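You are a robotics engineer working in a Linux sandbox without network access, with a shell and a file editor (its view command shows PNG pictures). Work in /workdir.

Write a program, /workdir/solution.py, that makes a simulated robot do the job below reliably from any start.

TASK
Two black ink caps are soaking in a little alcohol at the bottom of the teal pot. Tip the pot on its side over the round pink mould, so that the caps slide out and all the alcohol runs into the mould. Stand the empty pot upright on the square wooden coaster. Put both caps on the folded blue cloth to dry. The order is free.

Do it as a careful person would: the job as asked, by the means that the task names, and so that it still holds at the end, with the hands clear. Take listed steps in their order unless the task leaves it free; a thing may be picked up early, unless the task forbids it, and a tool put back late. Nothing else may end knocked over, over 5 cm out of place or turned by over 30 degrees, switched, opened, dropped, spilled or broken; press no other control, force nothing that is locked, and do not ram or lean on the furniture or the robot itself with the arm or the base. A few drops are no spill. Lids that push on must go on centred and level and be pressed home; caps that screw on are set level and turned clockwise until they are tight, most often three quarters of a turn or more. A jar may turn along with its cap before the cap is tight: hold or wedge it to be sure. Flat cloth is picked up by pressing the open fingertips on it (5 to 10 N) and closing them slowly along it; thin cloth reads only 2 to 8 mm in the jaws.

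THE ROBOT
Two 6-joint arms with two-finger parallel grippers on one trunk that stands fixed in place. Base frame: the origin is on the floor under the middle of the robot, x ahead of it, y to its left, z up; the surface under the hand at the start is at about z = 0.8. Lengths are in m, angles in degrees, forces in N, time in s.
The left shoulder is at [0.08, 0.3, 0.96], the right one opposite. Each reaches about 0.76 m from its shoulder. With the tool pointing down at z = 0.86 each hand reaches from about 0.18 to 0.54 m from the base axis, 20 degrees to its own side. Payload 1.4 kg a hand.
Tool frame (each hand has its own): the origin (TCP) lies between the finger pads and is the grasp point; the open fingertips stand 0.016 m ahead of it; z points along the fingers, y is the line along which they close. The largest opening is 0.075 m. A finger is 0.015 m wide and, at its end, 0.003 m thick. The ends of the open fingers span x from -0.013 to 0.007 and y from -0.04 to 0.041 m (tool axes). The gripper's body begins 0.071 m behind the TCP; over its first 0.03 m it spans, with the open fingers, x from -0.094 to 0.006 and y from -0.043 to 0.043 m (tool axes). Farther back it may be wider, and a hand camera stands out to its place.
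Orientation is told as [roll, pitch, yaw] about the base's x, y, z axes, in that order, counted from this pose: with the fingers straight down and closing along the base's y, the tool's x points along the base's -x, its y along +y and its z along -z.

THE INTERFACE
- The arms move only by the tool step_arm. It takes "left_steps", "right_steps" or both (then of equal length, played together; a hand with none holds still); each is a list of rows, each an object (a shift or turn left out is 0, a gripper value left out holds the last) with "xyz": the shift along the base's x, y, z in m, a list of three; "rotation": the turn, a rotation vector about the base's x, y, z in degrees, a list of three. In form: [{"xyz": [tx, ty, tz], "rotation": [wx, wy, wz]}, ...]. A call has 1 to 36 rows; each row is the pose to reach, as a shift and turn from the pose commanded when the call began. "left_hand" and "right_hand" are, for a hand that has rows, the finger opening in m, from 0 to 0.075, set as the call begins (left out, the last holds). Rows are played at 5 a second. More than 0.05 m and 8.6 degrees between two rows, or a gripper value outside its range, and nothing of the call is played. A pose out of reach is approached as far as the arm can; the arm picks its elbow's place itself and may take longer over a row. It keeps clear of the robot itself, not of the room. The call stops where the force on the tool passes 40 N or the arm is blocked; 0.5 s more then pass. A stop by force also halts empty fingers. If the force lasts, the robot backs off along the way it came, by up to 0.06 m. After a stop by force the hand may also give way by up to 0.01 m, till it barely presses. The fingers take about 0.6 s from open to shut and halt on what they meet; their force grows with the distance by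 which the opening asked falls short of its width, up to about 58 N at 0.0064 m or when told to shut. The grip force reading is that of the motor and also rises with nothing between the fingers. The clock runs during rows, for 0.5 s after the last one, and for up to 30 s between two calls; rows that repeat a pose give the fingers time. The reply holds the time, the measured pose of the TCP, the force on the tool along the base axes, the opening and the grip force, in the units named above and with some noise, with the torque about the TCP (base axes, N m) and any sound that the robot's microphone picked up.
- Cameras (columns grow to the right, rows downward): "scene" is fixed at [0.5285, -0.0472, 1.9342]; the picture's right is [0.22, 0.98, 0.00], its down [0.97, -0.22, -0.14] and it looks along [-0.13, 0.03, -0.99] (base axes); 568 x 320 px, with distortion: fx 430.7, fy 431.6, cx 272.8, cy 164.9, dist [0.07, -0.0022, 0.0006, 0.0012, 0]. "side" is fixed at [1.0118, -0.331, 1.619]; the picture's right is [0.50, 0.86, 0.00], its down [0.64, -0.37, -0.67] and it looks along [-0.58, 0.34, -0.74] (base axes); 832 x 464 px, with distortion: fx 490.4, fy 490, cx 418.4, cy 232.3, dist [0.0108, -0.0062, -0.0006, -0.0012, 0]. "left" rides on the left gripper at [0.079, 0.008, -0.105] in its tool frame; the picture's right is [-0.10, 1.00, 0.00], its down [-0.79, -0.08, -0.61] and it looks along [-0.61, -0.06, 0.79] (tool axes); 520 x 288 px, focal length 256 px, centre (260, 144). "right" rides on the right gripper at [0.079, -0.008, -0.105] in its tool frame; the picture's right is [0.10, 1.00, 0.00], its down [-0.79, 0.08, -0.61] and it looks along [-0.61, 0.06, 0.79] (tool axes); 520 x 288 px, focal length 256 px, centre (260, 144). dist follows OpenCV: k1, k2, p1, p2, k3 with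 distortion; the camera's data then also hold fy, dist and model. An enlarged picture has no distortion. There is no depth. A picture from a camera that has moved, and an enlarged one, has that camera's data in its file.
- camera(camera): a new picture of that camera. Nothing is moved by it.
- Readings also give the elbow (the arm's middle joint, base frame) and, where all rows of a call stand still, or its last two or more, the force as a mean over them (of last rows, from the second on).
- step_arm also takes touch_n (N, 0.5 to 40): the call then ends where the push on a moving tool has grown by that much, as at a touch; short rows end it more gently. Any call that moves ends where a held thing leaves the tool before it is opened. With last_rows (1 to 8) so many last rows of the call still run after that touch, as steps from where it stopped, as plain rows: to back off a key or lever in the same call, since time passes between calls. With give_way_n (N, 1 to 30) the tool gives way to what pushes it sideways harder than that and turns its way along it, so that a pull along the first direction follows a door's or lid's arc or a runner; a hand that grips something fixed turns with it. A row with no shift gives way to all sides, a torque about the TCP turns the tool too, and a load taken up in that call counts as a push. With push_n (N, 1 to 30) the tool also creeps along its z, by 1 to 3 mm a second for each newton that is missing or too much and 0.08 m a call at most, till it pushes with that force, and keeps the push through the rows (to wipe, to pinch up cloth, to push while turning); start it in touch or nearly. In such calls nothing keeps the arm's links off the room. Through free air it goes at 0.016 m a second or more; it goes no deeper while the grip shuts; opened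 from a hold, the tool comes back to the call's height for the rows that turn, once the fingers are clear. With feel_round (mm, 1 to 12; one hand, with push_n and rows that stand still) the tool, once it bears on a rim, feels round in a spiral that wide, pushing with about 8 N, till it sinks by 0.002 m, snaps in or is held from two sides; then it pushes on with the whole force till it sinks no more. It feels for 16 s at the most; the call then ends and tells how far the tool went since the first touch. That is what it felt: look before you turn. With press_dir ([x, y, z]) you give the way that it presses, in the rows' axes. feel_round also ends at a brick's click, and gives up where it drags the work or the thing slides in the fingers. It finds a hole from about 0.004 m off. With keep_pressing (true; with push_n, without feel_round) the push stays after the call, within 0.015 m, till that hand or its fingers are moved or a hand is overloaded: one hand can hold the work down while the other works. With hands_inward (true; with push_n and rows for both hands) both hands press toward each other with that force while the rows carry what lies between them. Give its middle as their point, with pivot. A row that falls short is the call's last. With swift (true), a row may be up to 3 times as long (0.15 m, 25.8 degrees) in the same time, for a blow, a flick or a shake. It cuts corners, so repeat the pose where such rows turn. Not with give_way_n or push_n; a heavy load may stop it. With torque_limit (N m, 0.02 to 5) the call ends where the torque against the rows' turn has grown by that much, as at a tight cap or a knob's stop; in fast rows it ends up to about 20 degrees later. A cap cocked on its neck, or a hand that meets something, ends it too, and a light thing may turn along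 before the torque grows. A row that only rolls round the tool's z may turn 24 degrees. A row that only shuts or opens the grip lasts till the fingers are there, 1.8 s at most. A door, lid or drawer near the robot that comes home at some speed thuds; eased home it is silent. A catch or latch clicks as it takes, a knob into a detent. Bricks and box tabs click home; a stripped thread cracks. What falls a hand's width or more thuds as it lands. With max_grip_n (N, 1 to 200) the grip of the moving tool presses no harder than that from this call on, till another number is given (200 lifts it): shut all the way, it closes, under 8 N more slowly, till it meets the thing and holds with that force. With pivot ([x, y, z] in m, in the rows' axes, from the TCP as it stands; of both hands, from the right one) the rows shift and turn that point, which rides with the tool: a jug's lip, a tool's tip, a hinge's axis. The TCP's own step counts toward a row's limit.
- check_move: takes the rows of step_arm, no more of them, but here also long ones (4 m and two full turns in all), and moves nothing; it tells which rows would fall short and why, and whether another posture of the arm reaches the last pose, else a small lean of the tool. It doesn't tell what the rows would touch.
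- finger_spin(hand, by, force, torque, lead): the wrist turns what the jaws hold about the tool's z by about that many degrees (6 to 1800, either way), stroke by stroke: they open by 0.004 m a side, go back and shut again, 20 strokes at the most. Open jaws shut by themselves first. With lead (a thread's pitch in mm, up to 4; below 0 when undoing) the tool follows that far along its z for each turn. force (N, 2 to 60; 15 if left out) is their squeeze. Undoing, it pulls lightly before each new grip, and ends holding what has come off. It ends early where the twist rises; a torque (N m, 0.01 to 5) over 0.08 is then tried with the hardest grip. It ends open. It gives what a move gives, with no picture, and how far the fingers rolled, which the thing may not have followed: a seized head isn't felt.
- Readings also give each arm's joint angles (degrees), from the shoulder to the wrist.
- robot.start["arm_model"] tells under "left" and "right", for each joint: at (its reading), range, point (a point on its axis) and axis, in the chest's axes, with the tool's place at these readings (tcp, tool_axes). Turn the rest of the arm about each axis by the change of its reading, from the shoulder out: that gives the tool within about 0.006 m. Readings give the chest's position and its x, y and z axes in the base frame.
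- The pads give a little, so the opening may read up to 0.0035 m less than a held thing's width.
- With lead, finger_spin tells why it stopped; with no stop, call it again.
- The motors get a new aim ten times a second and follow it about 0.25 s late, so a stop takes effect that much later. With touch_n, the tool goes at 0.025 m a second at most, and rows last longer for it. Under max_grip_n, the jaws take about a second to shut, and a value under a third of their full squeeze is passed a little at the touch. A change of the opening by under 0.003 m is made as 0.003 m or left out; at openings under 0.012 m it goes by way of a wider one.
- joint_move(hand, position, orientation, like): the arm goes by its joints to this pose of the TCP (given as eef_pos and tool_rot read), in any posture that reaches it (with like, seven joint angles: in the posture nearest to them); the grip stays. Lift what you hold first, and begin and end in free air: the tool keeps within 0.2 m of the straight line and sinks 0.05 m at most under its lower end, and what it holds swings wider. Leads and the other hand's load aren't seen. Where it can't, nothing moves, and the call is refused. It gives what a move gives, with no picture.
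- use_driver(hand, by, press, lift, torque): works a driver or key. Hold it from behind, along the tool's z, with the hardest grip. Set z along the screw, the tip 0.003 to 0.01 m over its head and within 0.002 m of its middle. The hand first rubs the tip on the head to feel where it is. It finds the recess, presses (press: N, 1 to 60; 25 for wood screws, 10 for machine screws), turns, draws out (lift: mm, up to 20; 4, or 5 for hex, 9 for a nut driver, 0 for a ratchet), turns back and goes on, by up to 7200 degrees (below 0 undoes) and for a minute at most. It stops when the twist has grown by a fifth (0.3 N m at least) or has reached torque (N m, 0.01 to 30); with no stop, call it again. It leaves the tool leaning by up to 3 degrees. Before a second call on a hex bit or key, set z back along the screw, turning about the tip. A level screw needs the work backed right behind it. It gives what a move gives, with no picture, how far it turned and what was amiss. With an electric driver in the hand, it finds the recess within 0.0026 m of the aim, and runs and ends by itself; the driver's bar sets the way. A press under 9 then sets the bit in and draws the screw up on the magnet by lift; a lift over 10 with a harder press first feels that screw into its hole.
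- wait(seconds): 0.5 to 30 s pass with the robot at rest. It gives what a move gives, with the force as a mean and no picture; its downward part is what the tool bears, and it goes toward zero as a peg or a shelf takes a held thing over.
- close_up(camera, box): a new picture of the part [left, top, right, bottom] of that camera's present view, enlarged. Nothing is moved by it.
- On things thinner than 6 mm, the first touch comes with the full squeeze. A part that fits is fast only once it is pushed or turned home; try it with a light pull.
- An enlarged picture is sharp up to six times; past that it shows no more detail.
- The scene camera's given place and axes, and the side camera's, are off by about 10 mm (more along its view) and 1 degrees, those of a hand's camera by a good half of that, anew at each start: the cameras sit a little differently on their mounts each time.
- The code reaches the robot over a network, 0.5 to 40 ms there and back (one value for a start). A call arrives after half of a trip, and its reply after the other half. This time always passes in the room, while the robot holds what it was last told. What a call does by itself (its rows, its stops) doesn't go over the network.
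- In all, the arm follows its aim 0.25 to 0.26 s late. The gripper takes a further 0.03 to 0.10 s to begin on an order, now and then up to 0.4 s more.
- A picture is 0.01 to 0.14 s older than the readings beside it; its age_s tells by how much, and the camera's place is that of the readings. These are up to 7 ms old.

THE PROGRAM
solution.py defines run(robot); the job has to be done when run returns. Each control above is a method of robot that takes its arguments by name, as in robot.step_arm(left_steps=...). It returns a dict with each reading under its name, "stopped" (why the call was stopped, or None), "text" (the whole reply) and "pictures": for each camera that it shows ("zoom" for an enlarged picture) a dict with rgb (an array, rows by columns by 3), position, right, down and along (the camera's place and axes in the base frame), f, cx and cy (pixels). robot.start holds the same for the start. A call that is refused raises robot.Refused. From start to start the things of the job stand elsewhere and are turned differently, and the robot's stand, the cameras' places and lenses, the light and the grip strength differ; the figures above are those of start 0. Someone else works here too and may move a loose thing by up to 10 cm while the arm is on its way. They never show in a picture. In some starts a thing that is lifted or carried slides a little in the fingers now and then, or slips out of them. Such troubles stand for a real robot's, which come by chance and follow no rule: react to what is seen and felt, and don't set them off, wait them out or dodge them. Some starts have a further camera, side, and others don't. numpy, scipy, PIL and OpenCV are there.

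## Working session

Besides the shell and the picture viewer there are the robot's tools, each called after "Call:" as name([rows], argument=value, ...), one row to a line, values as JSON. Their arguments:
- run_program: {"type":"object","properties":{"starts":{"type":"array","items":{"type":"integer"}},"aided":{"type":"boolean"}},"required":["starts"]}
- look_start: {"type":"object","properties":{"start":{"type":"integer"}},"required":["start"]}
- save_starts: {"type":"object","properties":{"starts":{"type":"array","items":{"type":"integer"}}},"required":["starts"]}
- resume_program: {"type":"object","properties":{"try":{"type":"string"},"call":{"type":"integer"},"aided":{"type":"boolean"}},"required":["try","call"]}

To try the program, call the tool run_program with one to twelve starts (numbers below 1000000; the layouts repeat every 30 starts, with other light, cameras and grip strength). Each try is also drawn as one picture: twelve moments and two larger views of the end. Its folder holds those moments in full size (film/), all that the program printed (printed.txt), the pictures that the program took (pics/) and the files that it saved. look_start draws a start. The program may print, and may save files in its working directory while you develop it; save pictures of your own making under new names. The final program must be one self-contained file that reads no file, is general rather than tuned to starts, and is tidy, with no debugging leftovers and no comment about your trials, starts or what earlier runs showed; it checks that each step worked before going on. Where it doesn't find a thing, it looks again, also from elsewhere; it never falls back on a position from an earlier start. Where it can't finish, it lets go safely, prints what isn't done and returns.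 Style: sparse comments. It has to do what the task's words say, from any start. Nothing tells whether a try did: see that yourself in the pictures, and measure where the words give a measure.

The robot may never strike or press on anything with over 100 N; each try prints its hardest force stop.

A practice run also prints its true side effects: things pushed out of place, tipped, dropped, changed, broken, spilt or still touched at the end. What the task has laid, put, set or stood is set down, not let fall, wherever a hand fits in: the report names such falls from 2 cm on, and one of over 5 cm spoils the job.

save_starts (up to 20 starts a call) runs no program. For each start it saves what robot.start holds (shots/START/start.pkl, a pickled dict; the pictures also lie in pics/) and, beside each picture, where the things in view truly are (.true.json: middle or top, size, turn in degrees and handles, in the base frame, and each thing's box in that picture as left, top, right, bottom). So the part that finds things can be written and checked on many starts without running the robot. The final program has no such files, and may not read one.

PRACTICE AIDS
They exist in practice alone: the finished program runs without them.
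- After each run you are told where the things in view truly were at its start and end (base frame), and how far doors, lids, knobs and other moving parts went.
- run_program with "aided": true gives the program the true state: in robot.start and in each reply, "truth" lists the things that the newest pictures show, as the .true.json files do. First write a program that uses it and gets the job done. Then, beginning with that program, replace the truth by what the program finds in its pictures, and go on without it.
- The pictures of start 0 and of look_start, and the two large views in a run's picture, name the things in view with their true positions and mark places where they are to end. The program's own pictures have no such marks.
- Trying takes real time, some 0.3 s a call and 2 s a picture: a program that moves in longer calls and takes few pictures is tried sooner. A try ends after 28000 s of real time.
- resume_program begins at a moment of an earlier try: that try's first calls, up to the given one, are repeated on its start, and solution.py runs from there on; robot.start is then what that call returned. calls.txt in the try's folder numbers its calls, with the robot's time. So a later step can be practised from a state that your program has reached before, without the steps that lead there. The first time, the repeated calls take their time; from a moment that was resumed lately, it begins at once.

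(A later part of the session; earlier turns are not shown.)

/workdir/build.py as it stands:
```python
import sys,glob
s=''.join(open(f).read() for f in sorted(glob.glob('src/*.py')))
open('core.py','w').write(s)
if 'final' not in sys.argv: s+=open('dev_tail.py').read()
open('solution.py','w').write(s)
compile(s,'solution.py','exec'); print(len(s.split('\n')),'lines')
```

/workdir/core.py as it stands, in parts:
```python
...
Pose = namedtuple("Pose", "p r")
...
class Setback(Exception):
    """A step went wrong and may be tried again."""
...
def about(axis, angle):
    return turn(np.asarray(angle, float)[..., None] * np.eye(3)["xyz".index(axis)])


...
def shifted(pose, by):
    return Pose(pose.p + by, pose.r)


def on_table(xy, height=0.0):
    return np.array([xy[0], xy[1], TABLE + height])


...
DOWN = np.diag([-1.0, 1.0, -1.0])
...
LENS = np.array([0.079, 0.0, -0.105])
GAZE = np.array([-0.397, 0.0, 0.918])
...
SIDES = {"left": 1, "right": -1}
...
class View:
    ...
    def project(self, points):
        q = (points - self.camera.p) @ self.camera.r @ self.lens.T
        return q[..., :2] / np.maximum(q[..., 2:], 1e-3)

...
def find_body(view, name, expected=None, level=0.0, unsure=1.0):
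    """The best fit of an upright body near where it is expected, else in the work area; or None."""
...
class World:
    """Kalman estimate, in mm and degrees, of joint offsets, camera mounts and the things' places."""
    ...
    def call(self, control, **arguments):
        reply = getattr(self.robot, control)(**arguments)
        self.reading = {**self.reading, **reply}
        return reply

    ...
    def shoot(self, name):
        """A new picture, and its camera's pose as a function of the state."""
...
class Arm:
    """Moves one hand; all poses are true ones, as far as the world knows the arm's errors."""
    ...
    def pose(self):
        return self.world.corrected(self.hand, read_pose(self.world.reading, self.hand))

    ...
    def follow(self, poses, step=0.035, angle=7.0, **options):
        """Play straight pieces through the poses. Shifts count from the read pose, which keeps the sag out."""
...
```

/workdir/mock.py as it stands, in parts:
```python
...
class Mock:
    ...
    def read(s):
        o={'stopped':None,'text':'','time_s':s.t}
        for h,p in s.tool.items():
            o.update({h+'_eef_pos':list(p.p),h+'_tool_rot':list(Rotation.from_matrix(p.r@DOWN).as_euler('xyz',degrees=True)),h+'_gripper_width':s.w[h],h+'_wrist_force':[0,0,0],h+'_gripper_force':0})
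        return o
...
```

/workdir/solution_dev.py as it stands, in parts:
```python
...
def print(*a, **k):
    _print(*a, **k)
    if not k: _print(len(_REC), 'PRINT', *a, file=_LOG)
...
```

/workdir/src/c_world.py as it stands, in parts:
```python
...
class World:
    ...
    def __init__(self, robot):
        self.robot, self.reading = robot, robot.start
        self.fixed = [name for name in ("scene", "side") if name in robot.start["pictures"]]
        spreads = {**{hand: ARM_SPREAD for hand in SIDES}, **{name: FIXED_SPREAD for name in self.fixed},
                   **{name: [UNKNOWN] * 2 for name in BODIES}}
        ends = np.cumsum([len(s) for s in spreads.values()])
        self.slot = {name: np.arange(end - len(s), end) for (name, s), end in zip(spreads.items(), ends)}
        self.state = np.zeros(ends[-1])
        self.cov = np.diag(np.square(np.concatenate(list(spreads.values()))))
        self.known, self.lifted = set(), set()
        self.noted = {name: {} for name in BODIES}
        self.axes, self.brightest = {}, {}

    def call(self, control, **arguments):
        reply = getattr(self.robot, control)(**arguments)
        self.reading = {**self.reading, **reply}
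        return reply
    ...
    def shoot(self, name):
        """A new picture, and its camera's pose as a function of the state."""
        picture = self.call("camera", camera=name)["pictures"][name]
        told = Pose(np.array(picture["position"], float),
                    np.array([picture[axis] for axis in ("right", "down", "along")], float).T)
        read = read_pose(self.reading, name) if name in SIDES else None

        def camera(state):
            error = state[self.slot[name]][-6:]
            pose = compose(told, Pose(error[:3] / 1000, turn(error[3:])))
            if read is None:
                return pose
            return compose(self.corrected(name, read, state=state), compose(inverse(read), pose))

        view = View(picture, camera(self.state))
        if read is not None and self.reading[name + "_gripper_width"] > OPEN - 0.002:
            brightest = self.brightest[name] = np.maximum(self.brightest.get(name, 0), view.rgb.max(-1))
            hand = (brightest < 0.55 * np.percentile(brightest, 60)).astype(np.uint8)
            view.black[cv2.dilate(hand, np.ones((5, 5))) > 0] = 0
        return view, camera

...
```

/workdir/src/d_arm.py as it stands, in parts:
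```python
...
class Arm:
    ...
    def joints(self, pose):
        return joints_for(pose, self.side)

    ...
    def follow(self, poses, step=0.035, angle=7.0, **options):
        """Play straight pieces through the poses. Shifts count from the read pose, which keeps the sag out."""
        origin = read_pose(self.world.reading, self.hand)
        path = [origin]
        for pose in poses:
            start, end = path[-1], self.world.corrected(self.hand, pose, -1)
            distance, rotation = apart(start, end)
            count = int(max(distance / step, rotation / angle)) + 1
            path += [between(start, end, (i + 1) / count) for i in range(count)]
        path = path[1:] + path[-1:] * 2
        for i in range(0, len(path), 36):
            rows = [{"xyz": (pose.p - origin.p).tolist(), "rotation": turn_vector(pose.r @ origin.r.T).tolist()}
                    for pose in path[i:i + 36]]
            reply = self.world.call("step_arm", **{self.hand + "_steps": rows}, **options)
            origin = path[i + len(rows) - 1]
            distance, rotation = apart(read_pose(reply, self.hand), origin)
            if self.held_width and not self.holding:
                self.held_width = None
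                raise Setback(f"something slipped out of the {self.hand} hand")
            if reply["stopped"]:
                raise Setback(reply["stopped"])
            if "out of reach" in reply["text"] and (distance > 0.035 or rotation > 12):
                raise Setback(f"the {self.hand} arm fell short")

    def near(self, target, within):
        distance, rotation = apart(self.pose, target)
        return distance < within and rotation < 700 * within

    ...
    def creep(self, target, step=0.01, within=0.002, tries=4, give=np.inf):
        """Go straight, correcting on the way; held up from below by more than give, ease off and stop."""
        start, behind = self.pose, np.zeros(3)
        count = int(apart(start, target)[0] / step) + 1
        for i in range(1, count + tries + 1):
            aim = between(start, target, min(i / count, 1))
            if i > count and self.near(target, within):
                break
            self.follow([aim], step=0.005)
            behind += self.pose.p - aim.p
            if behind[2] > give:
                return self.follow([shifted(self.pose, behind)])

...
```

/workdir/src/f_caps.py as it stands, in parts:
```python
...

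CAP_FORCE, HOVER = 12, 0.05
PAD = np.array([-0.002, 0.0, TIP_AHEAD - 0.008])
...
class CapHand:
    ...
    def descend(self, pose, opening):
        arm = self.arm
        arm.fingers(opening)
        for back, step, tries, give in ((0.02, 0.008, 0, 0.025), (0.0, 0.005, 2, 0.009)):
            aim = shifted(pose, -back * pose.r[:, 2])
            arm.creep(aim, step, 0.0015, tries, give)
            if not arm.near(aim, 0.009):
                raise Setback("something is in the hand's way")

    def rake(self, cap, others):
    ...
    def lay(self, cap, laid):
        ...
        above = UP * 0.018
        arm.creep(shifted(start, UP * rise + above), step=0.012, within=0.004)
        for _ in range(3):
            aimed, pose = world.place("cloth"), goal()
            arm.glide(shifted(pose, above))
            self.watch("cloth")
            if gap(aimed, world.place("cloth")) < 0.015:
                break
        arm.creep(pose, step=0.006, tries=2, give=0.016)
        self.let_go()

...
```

Call:
resume_program(try="012_start12", call=139, aided=true)

```text
start 12: the program ran to its end; ended at 248 s after 45 calls; force stops 0; side effects: none; picture: runs/014_start12/film.png
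truly, at the start (base frame, m): tool pot middle [0.53, -0.05, 0.837], turned -90.0 degrees; coaster mould middle [0.556, 0.093, 0.807], turned -8.0 degrees; wooden coaster middle [0.52, -0.182, 0.806], turned -86.0 degrees; ink bottle cap middle [0.53, -0.063, 0.821], turned -90.0 degrees; folded cleaning cloth middle [0.477, 0.307, 0.81], turned 162.0 degrees; ink bottle cap middle [0.53, -0.037, 0.821], turned -90.0 degrees; ink bottle cap middle [0.665, -0.346, 0.873], turned -86.0 degrees; white ink bottle middle [0.665, -0.346, 0.843], turned -86.0 degrees; ink bottle cap middle [0.661, -0.401, 0.873], turned -71.0 degrees; mixing cup middle [0.665, 0.37, 0.833], turned -94.0 degrees; teal ink bottle middle [0.661, -0.401, 0.843], turned -71.0 degrees; ink bottle cap middle [0.661, -0.458, 0.873], turned -70.0 degrees; blue ink bottle middle [0.661, -0.458, 0.843], turned -70.0 degrees; mixing cup middle [0.675, 0.455, 0.833], turned -108.0 degrees; ink bottle cap middle [0.663, -0.519, 0.873], turned -89.0 degrees; purple ink bottle middle [0.663, -0.519, 0.843], turned -89.0 degrees
truly, at the end (base frame, m): tool pot middle [0.524, -0.179, 0.849], turned -103.0 degrees; coaster mould middle [0.556, 0.093, 0.807], turned -8.0 degrees; wooden coaster middle [0.52, -0.182, 0.806], turned -86.0 degrees; ink bottle cap middle [0.536, 0.073, 0.813], turned 21.0 degrees; folded cleaning cloth middle [0.477, 0.307, 0.81], turned 162.0 degrees; ink bottle cap middle [0.551, 0.101, 0.813], turned -160.0 degrees; drive socket middle [0.8, 0.203, 0.896], turned to 0.0 degrees (shut 0.0, open 360.0); cup turner middle [0.799, 0.133, 0.869], turned -90.0 degrees; turner switch middle [0.8, 0.254, 0.941], turned to -12.0 degrees (shut -12.0, open 12.0); turner arm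 middle [0.8, 0.045, 0.896], turned 90.0 degrees; mixing cup middle [0.665, 0.37, 0.833], turned -94.0 degrees; black tumbler middle [0.8, -0.065, 0.895], turned 90.0 degrees; parchment sheet middle [0.815, -0.111, 0.801], its own corners [[0.652, 0.072, 0.8], [0.674, -0.312, 0.805], [0.979, -0.294, 0.805], [0.956, 0.09, 0.8]], 100% lying open; mixing cup middle [0.675, 0.455, 0.833], turned -108.0 degrees; ink bottle cap middle [0.661, -0.458, 0.873], turned -70.0 degrees; ink bottle cap middle [0.661, -0.401, 0.873], turned -71.0 degrees
truly, parts that move: drive socket turns from 0 (shut) to 360 (open) degrees: 0 at the start, 0 to 0 on the way, 0 at the end; turner switch turns from -12 (shut) to 12 (open) degrees: -12 at the start, -12 to -12 on the way, -12 at the end
start 221.6 [23.1, 57.0, 0.0, 30.8, 72.7, 87.3, -20.2] [-13.2, 7.0, -3.5] [596.5, 68.4, 839.4]
  wait 222.8 [23.1, 57.7, 0.0, 30.7, 72.2, 87.3, -20.2] [-12.0, 4.6, -4.9] [591.3, 71.3, 806.0]
  wait 223.9 [23.1, 57.7, 0.0, 30.4, 72.2, 87.3, -20.2] [-11.7, 5.0, -4.0] [590.0, 72.4, 804.6]
  wait 225.0 [23.1, 57.7, 0.0, 30.4, 72.2, 87.3, -20.2] [-10.9, 4.9, -4.3] [588.4, 73.3, 807.3]
  wait 226.2 [23.1, 57.7, 0.0, 30.3, 72.2, 87.3, -20.2] [-11.6, 2.9, -4.5] [588.2, 72.5, 808.5]
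elbow 55 227.6 [23.2, 46.2, 0.0, 54.4, 67.6, 87.3, -20.1] [13.0, -5.6, 1.8] [536.2, 94.0, 774.1]
  wait 228.8 [23.2, 45.0, 0.0, 54.3, 66.7, 87.3, -20.1] [10.6, -3.7, 2.9] [554.8, 86.1, 794.0]
  wait 230.0 [23.2, 45.0, 0.0, 54.7, 66.6, 87.3, -20.1] [10.1, -2.8, 1.9] None
elbow 45 231.4 [23.1, 46.0, 0.0, 46.7, 65.2, 87.5, -20.2] [-4.7, 2.0, -1.2] [585.6, 75.0, 803.0]
  wait 232.5 [23.1, 46.0, 0.0, 46.7, 65.2, 87.5, -20.2] [-4.2, 2.0, -0.4] [585.0, 75.4, 805.3]
  wait 233.6 [23.1, 46.1, 0.0, 46.7, 65.2, 87.5, -20.2] [-3.7, 1.8, -0.7] [584.5, 75.3, 805.7]
elbow 38 234.8 [23.1, 53.2, 0.0, 37.8, 69.5, 87.4, -20.2] [-13.1, 6.1, -4.3] None
  wait 235.9 [23.1, 53.3, 0.0, 37.0, 69.6, 87.4, -20.2] [-9.3, 4.7, -1.7] [576.2, 78.3, 811.5]
  wait 237.1 [23.1, 53.3, 0.0, 37.0, 69.6, 87.4, -20.2] [-8.8, 3.5, -2.0] [575.8, 78.5, 811.1]
elbow 32 238.3 [23.1, 57.5, 0.0, 30.8, 71.7, 87.3, -20.2] [-12.4, 5.7, -3.5] [590.0, 71.4, 828.9]
  wait 239.5 [23.1, 57.5, 0.0, 30.2, 71.7, 87.3, -20.2] [-11.3, 5.4, -2.8] [591.3, 71.4, 806.8]
  wait 240.7 [23.1, 57.5, 0.0, 30.2, 71.7, 87.3, -20.2] [-10.5, 4.4, -2.3] [591.3, 70.8, 807.7]
elbow 55 242.2 [23.2, 46.4, 0.0, 54.5, 64.9, 87.3, -20.1] [12.9, -5.3, 1.2] [538.0, 93.9, 773.0]
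  wait 243.3 [23.2, 45.2, 0.0, 54.3, 64.0, 87.3, -20.1] [10.2, -4.6, 2.4] [553.4, 87.0, 791.1]
  wait 244.4 [23.2, 45.2, 0.0, 54.8, 64.0, 87.3, -20.1] [10.6, -5.1, 2.8] None
elbow 30 245.8 [23.0, 55.0, 0.0, 31.9, 70.3, 87.1, -20.4] [-11.0, 4.3, -3.6] [607.8, 53.4, 830.4]
  wait 247.0 [23.0, 55.0, 0.0, 32.4, 71.0, 87.1, -20.4] [-12.7, 5.0, -3.0] [595.0, 71.6, 812.0]
  wait 248.2 [23.0, 55.0, 0.0, 31.9, 71.0, 87.1, -20.4] [-10.4, 4.7, -3.4] [591.6, 72.6, 805.5]
```

```bash
cd /workdir && cat > exp1.py <<'E'

def run(robot):
    w = World(robot); arm = Arm(w, 'left')
    M = np.array([0.58, 0.075])
    def shot(tag):
        r = w.reading
        view, _ = w.shoot('left')
        fit = find_body(view, 'mould', M)
        print(tag, r['time_s'], r['left_joint angles'], r['left_wrist_force'], None if fit is None else ((fit.pose.p * 1000).round(1).tolist(), view.project(fit.pose.p).round(1).tolist()))
    import sys
    for lean, dist, extra in ((40, 0.2, 0), (20, 0.2, 0), (40, 0.28, 0), (10, 0.28, 0), (40, 0.28, 0), (10, 0.28, 3), (40, 0.28, 3), (5, 0.22, 3)):
        r = about('z', -25) @ about('y', -lean) @ DOWN
        t = Pose(on_table(M) - r @ (LENS + dist * GAZE), r)
        arm.follow([t] * (1 + extra)); shot(f'lean {lean} {dist} {extra}')
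        for i in range(2):
            w.call('wait', seconds=0.5); shot('  wait')
E
cat core.py exp1.py > solution.py
```

```text
(no output)
```

Call:
resume_program(try="012_start12", call=139, aided=true)

```text
start 12: the program crashed; ended at 235 s after 19 calls; force stops 0; side effects: none; picture: runs/015_start12/film.png
truly, at the start (base frame, m): tool pot middle [0.53, -0.05, 0.837], turned -90.0 degrees; coaster mould middle [0.556, 0.093, 0.807], turned -8.0 degrees; wooden coaster middle [0.52, -0.182, 0.806], turned -86.0 degrees; ink bottle cap middle [0.53, -0.063, 0.821], turned -90.0 degrees; folded cleaning cloth middle [0.477, 0.307, 0.81], turned 162.0 degrees; ink bottle cap middle [0.53, -0.037, 0.821], turned -90.0 degrees; ink bottle cap middle [0.665, -0.346, 0.873], turned -86.0 degrees; white ink bottle middle [0.665, -0.346, 0.843], turned -86.0 degrees; ink bottle cap middle [0.661, -0.401, 0.873], turned -71.0 degrees; mixing cup middle [0.665, 0.37, 0.833], turned -94.0 degrees; teal ink bottle middle [0.661, -0.401, 0.843], turned -71.0 degrees; ink bottle cap middle [0.661, -0.458, 0.873], turned -70.0 degrees; blue ink bottle middle [0.661, -0.458, 0.843], turned -70.0 degrees; mixing cup middle [0.675, 0.455, 0.833], turned -108.0 degrees; ink bottle cap middle [0.663, -0.519, 0.873], turned -89.0 degrees; purple ink bottle middle [0.663, -0.519, 0.843], turned -89.0 degrees
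truly, at the end (base frame, m): tool pot middle [0.524, -0.179, 0.849], turned -103.0 degrees; coaster mould middle [0.556, 0.093, 0.807], turned -8.0 degrees; wooden coaster middle [0.52, -0.182, 0.806], turned -86.0 degrees; ink bottle cap middle [0.536, 0.073, 0.813], turned 22.0 degrees; folded cleaning cloth middle [0.477, 0.307, 0.81], turned 162.0 degrees; ink bottle cap middle [0.551, 0.101, 0.813], turned -160.0 degrees; drive socket middle [0.8, 0.203, 0.896], turned to 0.0 degrees (shut 0.0, open 360.0); cup turner middle [0.799, 0.133, 0.869], turned -90.0 degrees; mixing cup middle [0.665, 0.37, 0.833], turned -94.0 degrees; turner switch middle [0.8, 0.254, 0.941], turned to -12.0 degrees (shut -12.0, open 12.0); turner arm middle [0.8, 0.045, 0.896], turned 90.0 degrees; black tumbler middle [0.8, -0.065, 0.895], turned 90.0 degrees; parchment sheet middle [0.815, -0.111, 0.801], its own corners [[0.652, 0.072, 0.8], [0.674, -0.312, 0.805], [0.979, -0.294, 0.805], [0.956, 0.09, 0.8]], 100% lying open; ink bottle cap middle [0.661, -0.458, 0.873], turned -70.0 degrees; mixing cup middle [0.675, 0.455, 0.833], turned -108.0 degrees; ink bottle cap middle [0.661, -0.401, 0.873], turned -71.0 degrees
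truly, parts that move: drive socket turns from 0 (shut) to 360 (open) degrees: 0 at the start, 0 to 0 on the way, 0 at the end; turner switch turns from -12 (shut) to 12 (open) degrees: -12 at the start, -12 to -12 on the way, -12 at the end
lean 40 0.2 0 223.3 [22.7, 35.9, 0.0, 94.7, 16.4, 86.9, -2.1] [7.5, -3.7, -1.7] ([529.2, 99.4, 791.6], [268.1, 84.4])
  wait 224.5 [22.7, 35.5, 0.0, 93.8, 14.4, 86.9, -2.1] [8.9, -4.7, 0.3] ([559.3, 86.9, 814.4], [271.0, 110.4])
  wait 225.7 [22.7, 35.3, 0.0, 94.1, 13.6, 86.9, -2.1] [7.9, -3.7, 0.0] ([561.0, 86.0, 816.3], [271.0, 110.5])
lean 20 0.2 0 227.5 [22.8, 57.0, 0.0, 43.1, 60.6, 89.4, -1.6] [-13.6, 5.6, -2.8] ([584.9, 63.3, 806.5], [247.4, 101.3])
  wait 228.6 [22.8, 57.0, 0.0, 42.7, 60.8, 89.4, -1.6] [-12.6, 4.5, -1.6] ([567.0, 81.2, 808.2], [254.9, 76.1])
  wait 229.8 [22.8, 57.0, 0.0, 42.7, 60.8, 89.4, -1.6] [-11.4, 5.2, -2.1] ([572.6, 73.5, 804.4], [250.0, 81.3])
lean 40 0.28 0 231.4 [23.0, 18.8, 0.0, 110.7, 12.8, 89.2, -1.4] [7.7, -3.3, -0.5] ([533.8, 97.0, 785.7], [261.6, 55.2])
  wait 232.6 [23.0, 18.8, 0.0, 111.2, 12.4, 89.2, -1.4] [5.9, -2.7, 0.1] ([576.6, 76.3, 808.1], [265.4, 104.7])
  wait 233.7 [23.0, 18.7, 0.0, 111.2, 12.4, 89.2, -1.4] [6.0, -3.2, -1.0] ([573.9, 77.0, 809.1], [264.8, 104.7])
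Traceback (most recent call last):
  File "solution.py", line 1414, in run
    arm.follow([t] * (1 + extra)); shot(f'lean {lean} {dist} {extra}')
    ~~~~~~~~~~^^^^^^^^^^^^^^^^^^^
  File "solution.py", line 732, in follow
    raise Setback(f"the {self.hand} arm fell short")
<run_path>.Setback: the left arm fell short
```

```bash
cd /workdir && python3 - <<'E'
import glob,re,numpy as np
for f in sorted(glob.glob('runs/01[12]_start*/log.txt')):
    L=open(f).read().split('\n')
    for i,l in enumerate(L):
        if ' hover ' in l:
            j=i+1; errs=[]; end=''
            while j<len(L):
                m=re.search(r'mv l (\d+) \[.*?\] err \[(.*?)\]',L[j])
                if m:
                    if m.group(1)=='1': errs.append(float(m.group(2).split()[2]))
                    elif errs: end='grip'; break
                if 'PRINT' in L[j]: end=L[j][-30:]; break
                j+=1
            print(f[5:17],np.cumsum(errs).round().astype(int).tolist(),end)
E
```

```text
011_start10/ [3, 2, 2, 2, 2, 1, 0, 2, 0, -2, -3, -4] grip
011_start10/ [4, 2, 0, -2, -6, -8, -8, -4, -3, 0, 2, 2] grip
011_start10/ [5, 17, 36, 53, 69, 84, 92, 96]  pose is now the measured one.
011_start10/ [3, 13, 30, 44, 58, 70, 82, 84, 87, 93]  pose is now the measured one.
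011_start10/ [0, 4, 9, 12, 15, 18, 20, 24, 31, 39, 51, 66, 82, 93]  pose is now the measured one.
011_start10/ [4, 3, 5, 4, 6, 8, 14, 23, 34, 44, 52, 60, 66] grip
011_start10/ [0, -1, -1, 0, 4, 5, 8, 11, 7, 3, 0, -3] grip
011_start11/ [2, 2, -2, -4, -7, -7, -7, -4, 2, 1, 0, 2, 3, 4] grip
011_start11/ [1, 1, 0, 1, 1, 0, 0, 1] grip
011_start11/ [4, 9, 9, 9, 9, 8, 9, 9] grip
011_start4/l [1, 0, -1, -3, -5, -8, -11, -7, 1, 1, 1, 0, -2, -3, -4, -5] grip
011_start4/l [1, 2, 2, 2, 2, 1, 1, 2, 1, 0, -1, -2] grip
011_start4/l [-2, -3, -3, 0, 1, 3, 6, 10, 14, 17, 20, 22] grip
011_start4/l [-1, -7, -8, -8, -7, -5, 0, 4, 0, -3, -7, -10, -9] grip
011_start5/l [5, 6, 3, 2, 0, -2, -4, 0, 6, 6, 7, 4, 3, 0, -2, -5] grip
011_start5/l [0, 3, 3, 1, 1, 2, 2, 0, 0, 0, -1] grip
011_start6/l [5, 7, 9, 10, 9, 9, 9, 8, 5, 6, 7, 6, 5, 5] grip
011_start6/l [1, 0, -1, 3, 8, 9, 7, 7] grip
011_start7/l [4, 2, 4, 5, 4, 3, 2, -1, 0, 0, 0, -1] grip
011_start7/l [4, 2, 6, 10, 11, 11, 12, 11, 12, 12, 11, 10, 7, 4] grip
011_start8/l [1, 0, 2, -1, -4, -6, -8, -5, -3, -1, 2, 1] grip
011_start8/l [3, 3, 4, 5, 6, 4, 5, 5, 6] grip
011_start9/l [1, 1, 0, 2, 7, 11, 11, 12] grip
011_start9/l [2, 5, 10, 10, 10, 13, 13, 13, 12, 14, 14] grip
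012_start12/ [6, 11, 13, 14, 15, 13, 10, 11, 13, 15, 11] grip
012_start12/ [-1, 1, 4, 0, -1, -4, -2, 1, 2, 1] grip
012_start13/ [3, 4, 5, 4, 5, 5, 4, 4, 5] grip
012_start13/ [2, 3, 1, 1, 3, 3, 5, 3, 4] grip
012_start14/ [1, 0, 0, 0, 0, 0, 0, -1] grip
012_start14/ [2, 2, 0, 0, 1, 1, -1, 0, -2, -3] grip
012_start15/ [-3, -4, -4, -3, -5, -4, -4, -4] grip
012_start15/ [0, -1, -4, -6, -3, 1, 4, 0] omething is in the hand's way.
012_start15/ [0, 1, -2, 0, 0, 1, 2, 0, 0] grip
012_start16/ [0, -2, -1, -3, -1, 0, 1, 0] grip
012_start16/ [6, 7, 6, 6, 5, 5, 7, 6, 6, 6] grip
012_start17/ [1, 0, 1, -2, -2, 2, 0, 1, 1] grip
012_start17/ [3, 2, 6, 4, 1, 2, 1, 3, 5, 5] grip
012_start18/ [3, 1, 0, 3, 3, 2, 3, 2, 2] grip
012_start18/ [-1, 0, -1, 0, -1, 1, 3, 2, 0, -1] grip
012_start19/ [-3, -4, -4, -5, -5, -3, -4, -3, -3] grip
012_start19/ [0, 0, -9, -10, -7, -5, -3, 1, -2] omething is in the hand's way.
012_start19/ [5, 4, 2, 1, 4, 4, 4, 3] grip
012_start20/ [0, -3, -3, -3, -4, -3, -1, -2, -1] grip
012_start20/ [-3, -3, -3, -3, -3, -1, -1, 2, -1, -1] grip
```

```bash
cd /workdir && python3 - <<'E'
import re
def sub(f,a,b):
    s=open(f).read(); assert s.count(a)==1,(f,a,s.count(a)); open(f,'w').write(s.replace(a,b))
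sub('src/d_arm.py','''            count = int(max(distance / step, rotation / angle)) + 1
''','''            count = int(max(distance / step, rotation / angle, abs(self.joints(end) - self.joints(start))[:3].max() / 8)) + 1
''')
sub('src/d_arm.py','''                return self.follow([shifted(self.pose, behind)])''','''                return self.follow([shifted(self.pose, 0.6 * behind)])''')
sub('src/f_caps.py','''        for back, step, tries, give in ((0.02, 0.008, 0, 0.025), (0.0, 0.005, 2, 0.009)):
            aim = shifted(pose, -back * pose.r[:, 2])
            arm.creep(aim, step, 0.0015, tries, give)
            if not arm.near(aim, 0.009):
                raise Setback("something is in the hand's way")
''','''        arm.creep(pose, step=0.006, within=0.0015, tries=3, give=GIVE)
        if not arm.near(pose, 0.009):
            raise Setback("something is in the hand's way")
''')
sub('src/f_caps.py','CAP_FORCE, HOVER = 12, 0.05','CAP_FORCE, HOVER, GIVE = 12, 0.05, 0.017')
sub('src/f_caps.py','give=0.016','give=GIVE')
sub('src/c_world.py','''        self.axes, self.brightest = {}, {}

    def call(self, control, **arguments):
        reply = getattr(self.robot, control)(**arguments)
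''','''        self.axes, self.brightest, self.at_rest = {}, {}, True

    def call(self, control, **arguments):
        reply = getattr(self.robot, control)(**arguments)
        self.at_rest = control == "wait" or (self.at_rest and control == "camera")
''')
sub('src/c_world.py','''        picture = self.call("camera", camera=name)["pictures"][name]
''','''        if name in SIDES and not self.at_rest:
            self.call("wait", seconds=0.5)
        picture = self.call("camera", camera=name)["pictures"][name]
''')
E
grep -n "count = int" src/d_arm.py; python3 build.py && cat mm.sh && ls shots | tr '\n' ' '
```

```text
48:            count = int(max(distance / step, rotation / angle, abs(self.joints(end) - self.joints(start))[:3].max() / 8)) + 1
78:        count = int(apart(start, target)[0] / step) + 1
1476 lines
#!/bin/bash
cd /workdir
for n in "$@"; do (mkdir -p mk/$n && cd mk/$n && ln -sfn ../../shots shots && OMP_NUM_THREADS=1 timeout 550 python3 ../../${MOCK:-mock.py} $n > out.txt 2>&1) & done; wait
for n in "$@"; do echo "# $n"; tail -n 14 mk/$n/out.txt | cut -c1-200; done
0 1 10 11 12 13 14 15 16 17 18 19 2 20 21 22 23 24 25 26 27 28 29 3 30 31 32 33 34 35 36 37 38 39 4 5 6 7 8 9 
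```

```bash
cd /workdir && python3 - <<'E'
def sub(f,a,b):
    s=open(f).read(); assert s.count(a)==1,(f,a,s.count(a)); open(f,'w').write(s.replace(a,b))
sub('src/d_arm.py','''            count = int(max(distance / step, rotation / angle, abs(self.joints(end) - self.joints(start))[:3].max() / 8)) + 1
''','''            sweep = abs(self.joints(end) - self.joints(start))[:3].max()
            count = int(max(distance / step, rotation / angle, sweep / 8)) + 1
''')
E
python3 build.py && grep -n "def wait" -A6 mock.py; ./mm.sh 1 12 21 | cut -c1-160
```

```text
1477 lines
19:    def wait(s,seconds): s.t+=seconds; return s.read()
20-    def cap(s,xy,z,standing):
21-        r=about('z',s.rng.uniform(0,360))@about('y',0 if standing else 105)
22-        return Pose(on_table(xy,z+(0.017 if standing else 0.0096))-r[:,2]*0.017,r)
23-    def floor(s,p):
24-        for k,r,z in(('mould',.05,.004),('cloth',.09,.02),('coaster',.06,.012)):
25-            if gap(p,s.B[k].p)<r: return z
# 1
  mock: pot left -4 mm up, from coaster 1
  mock: cap0 left 9 mm up on level 0.02
  mock: cap1 left 9 mm up on level 0.02
Done.
calls 130 time 239
# 12
  mock: pot left -4 mm up, from coaster 1
  mock: cap1 left 9 mm up on level 0.02
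  mock: cap0 left 10 mm up on level 0.02
Done.
calls 133 time 254
# 21
  mock: pot left -4 mm up, from coaster 5
  mock: cap0 left 9 mm up on level 0.02
  mock: cap1 left 9 mm up on level 0.02
Done.
calls 131 time 239
```

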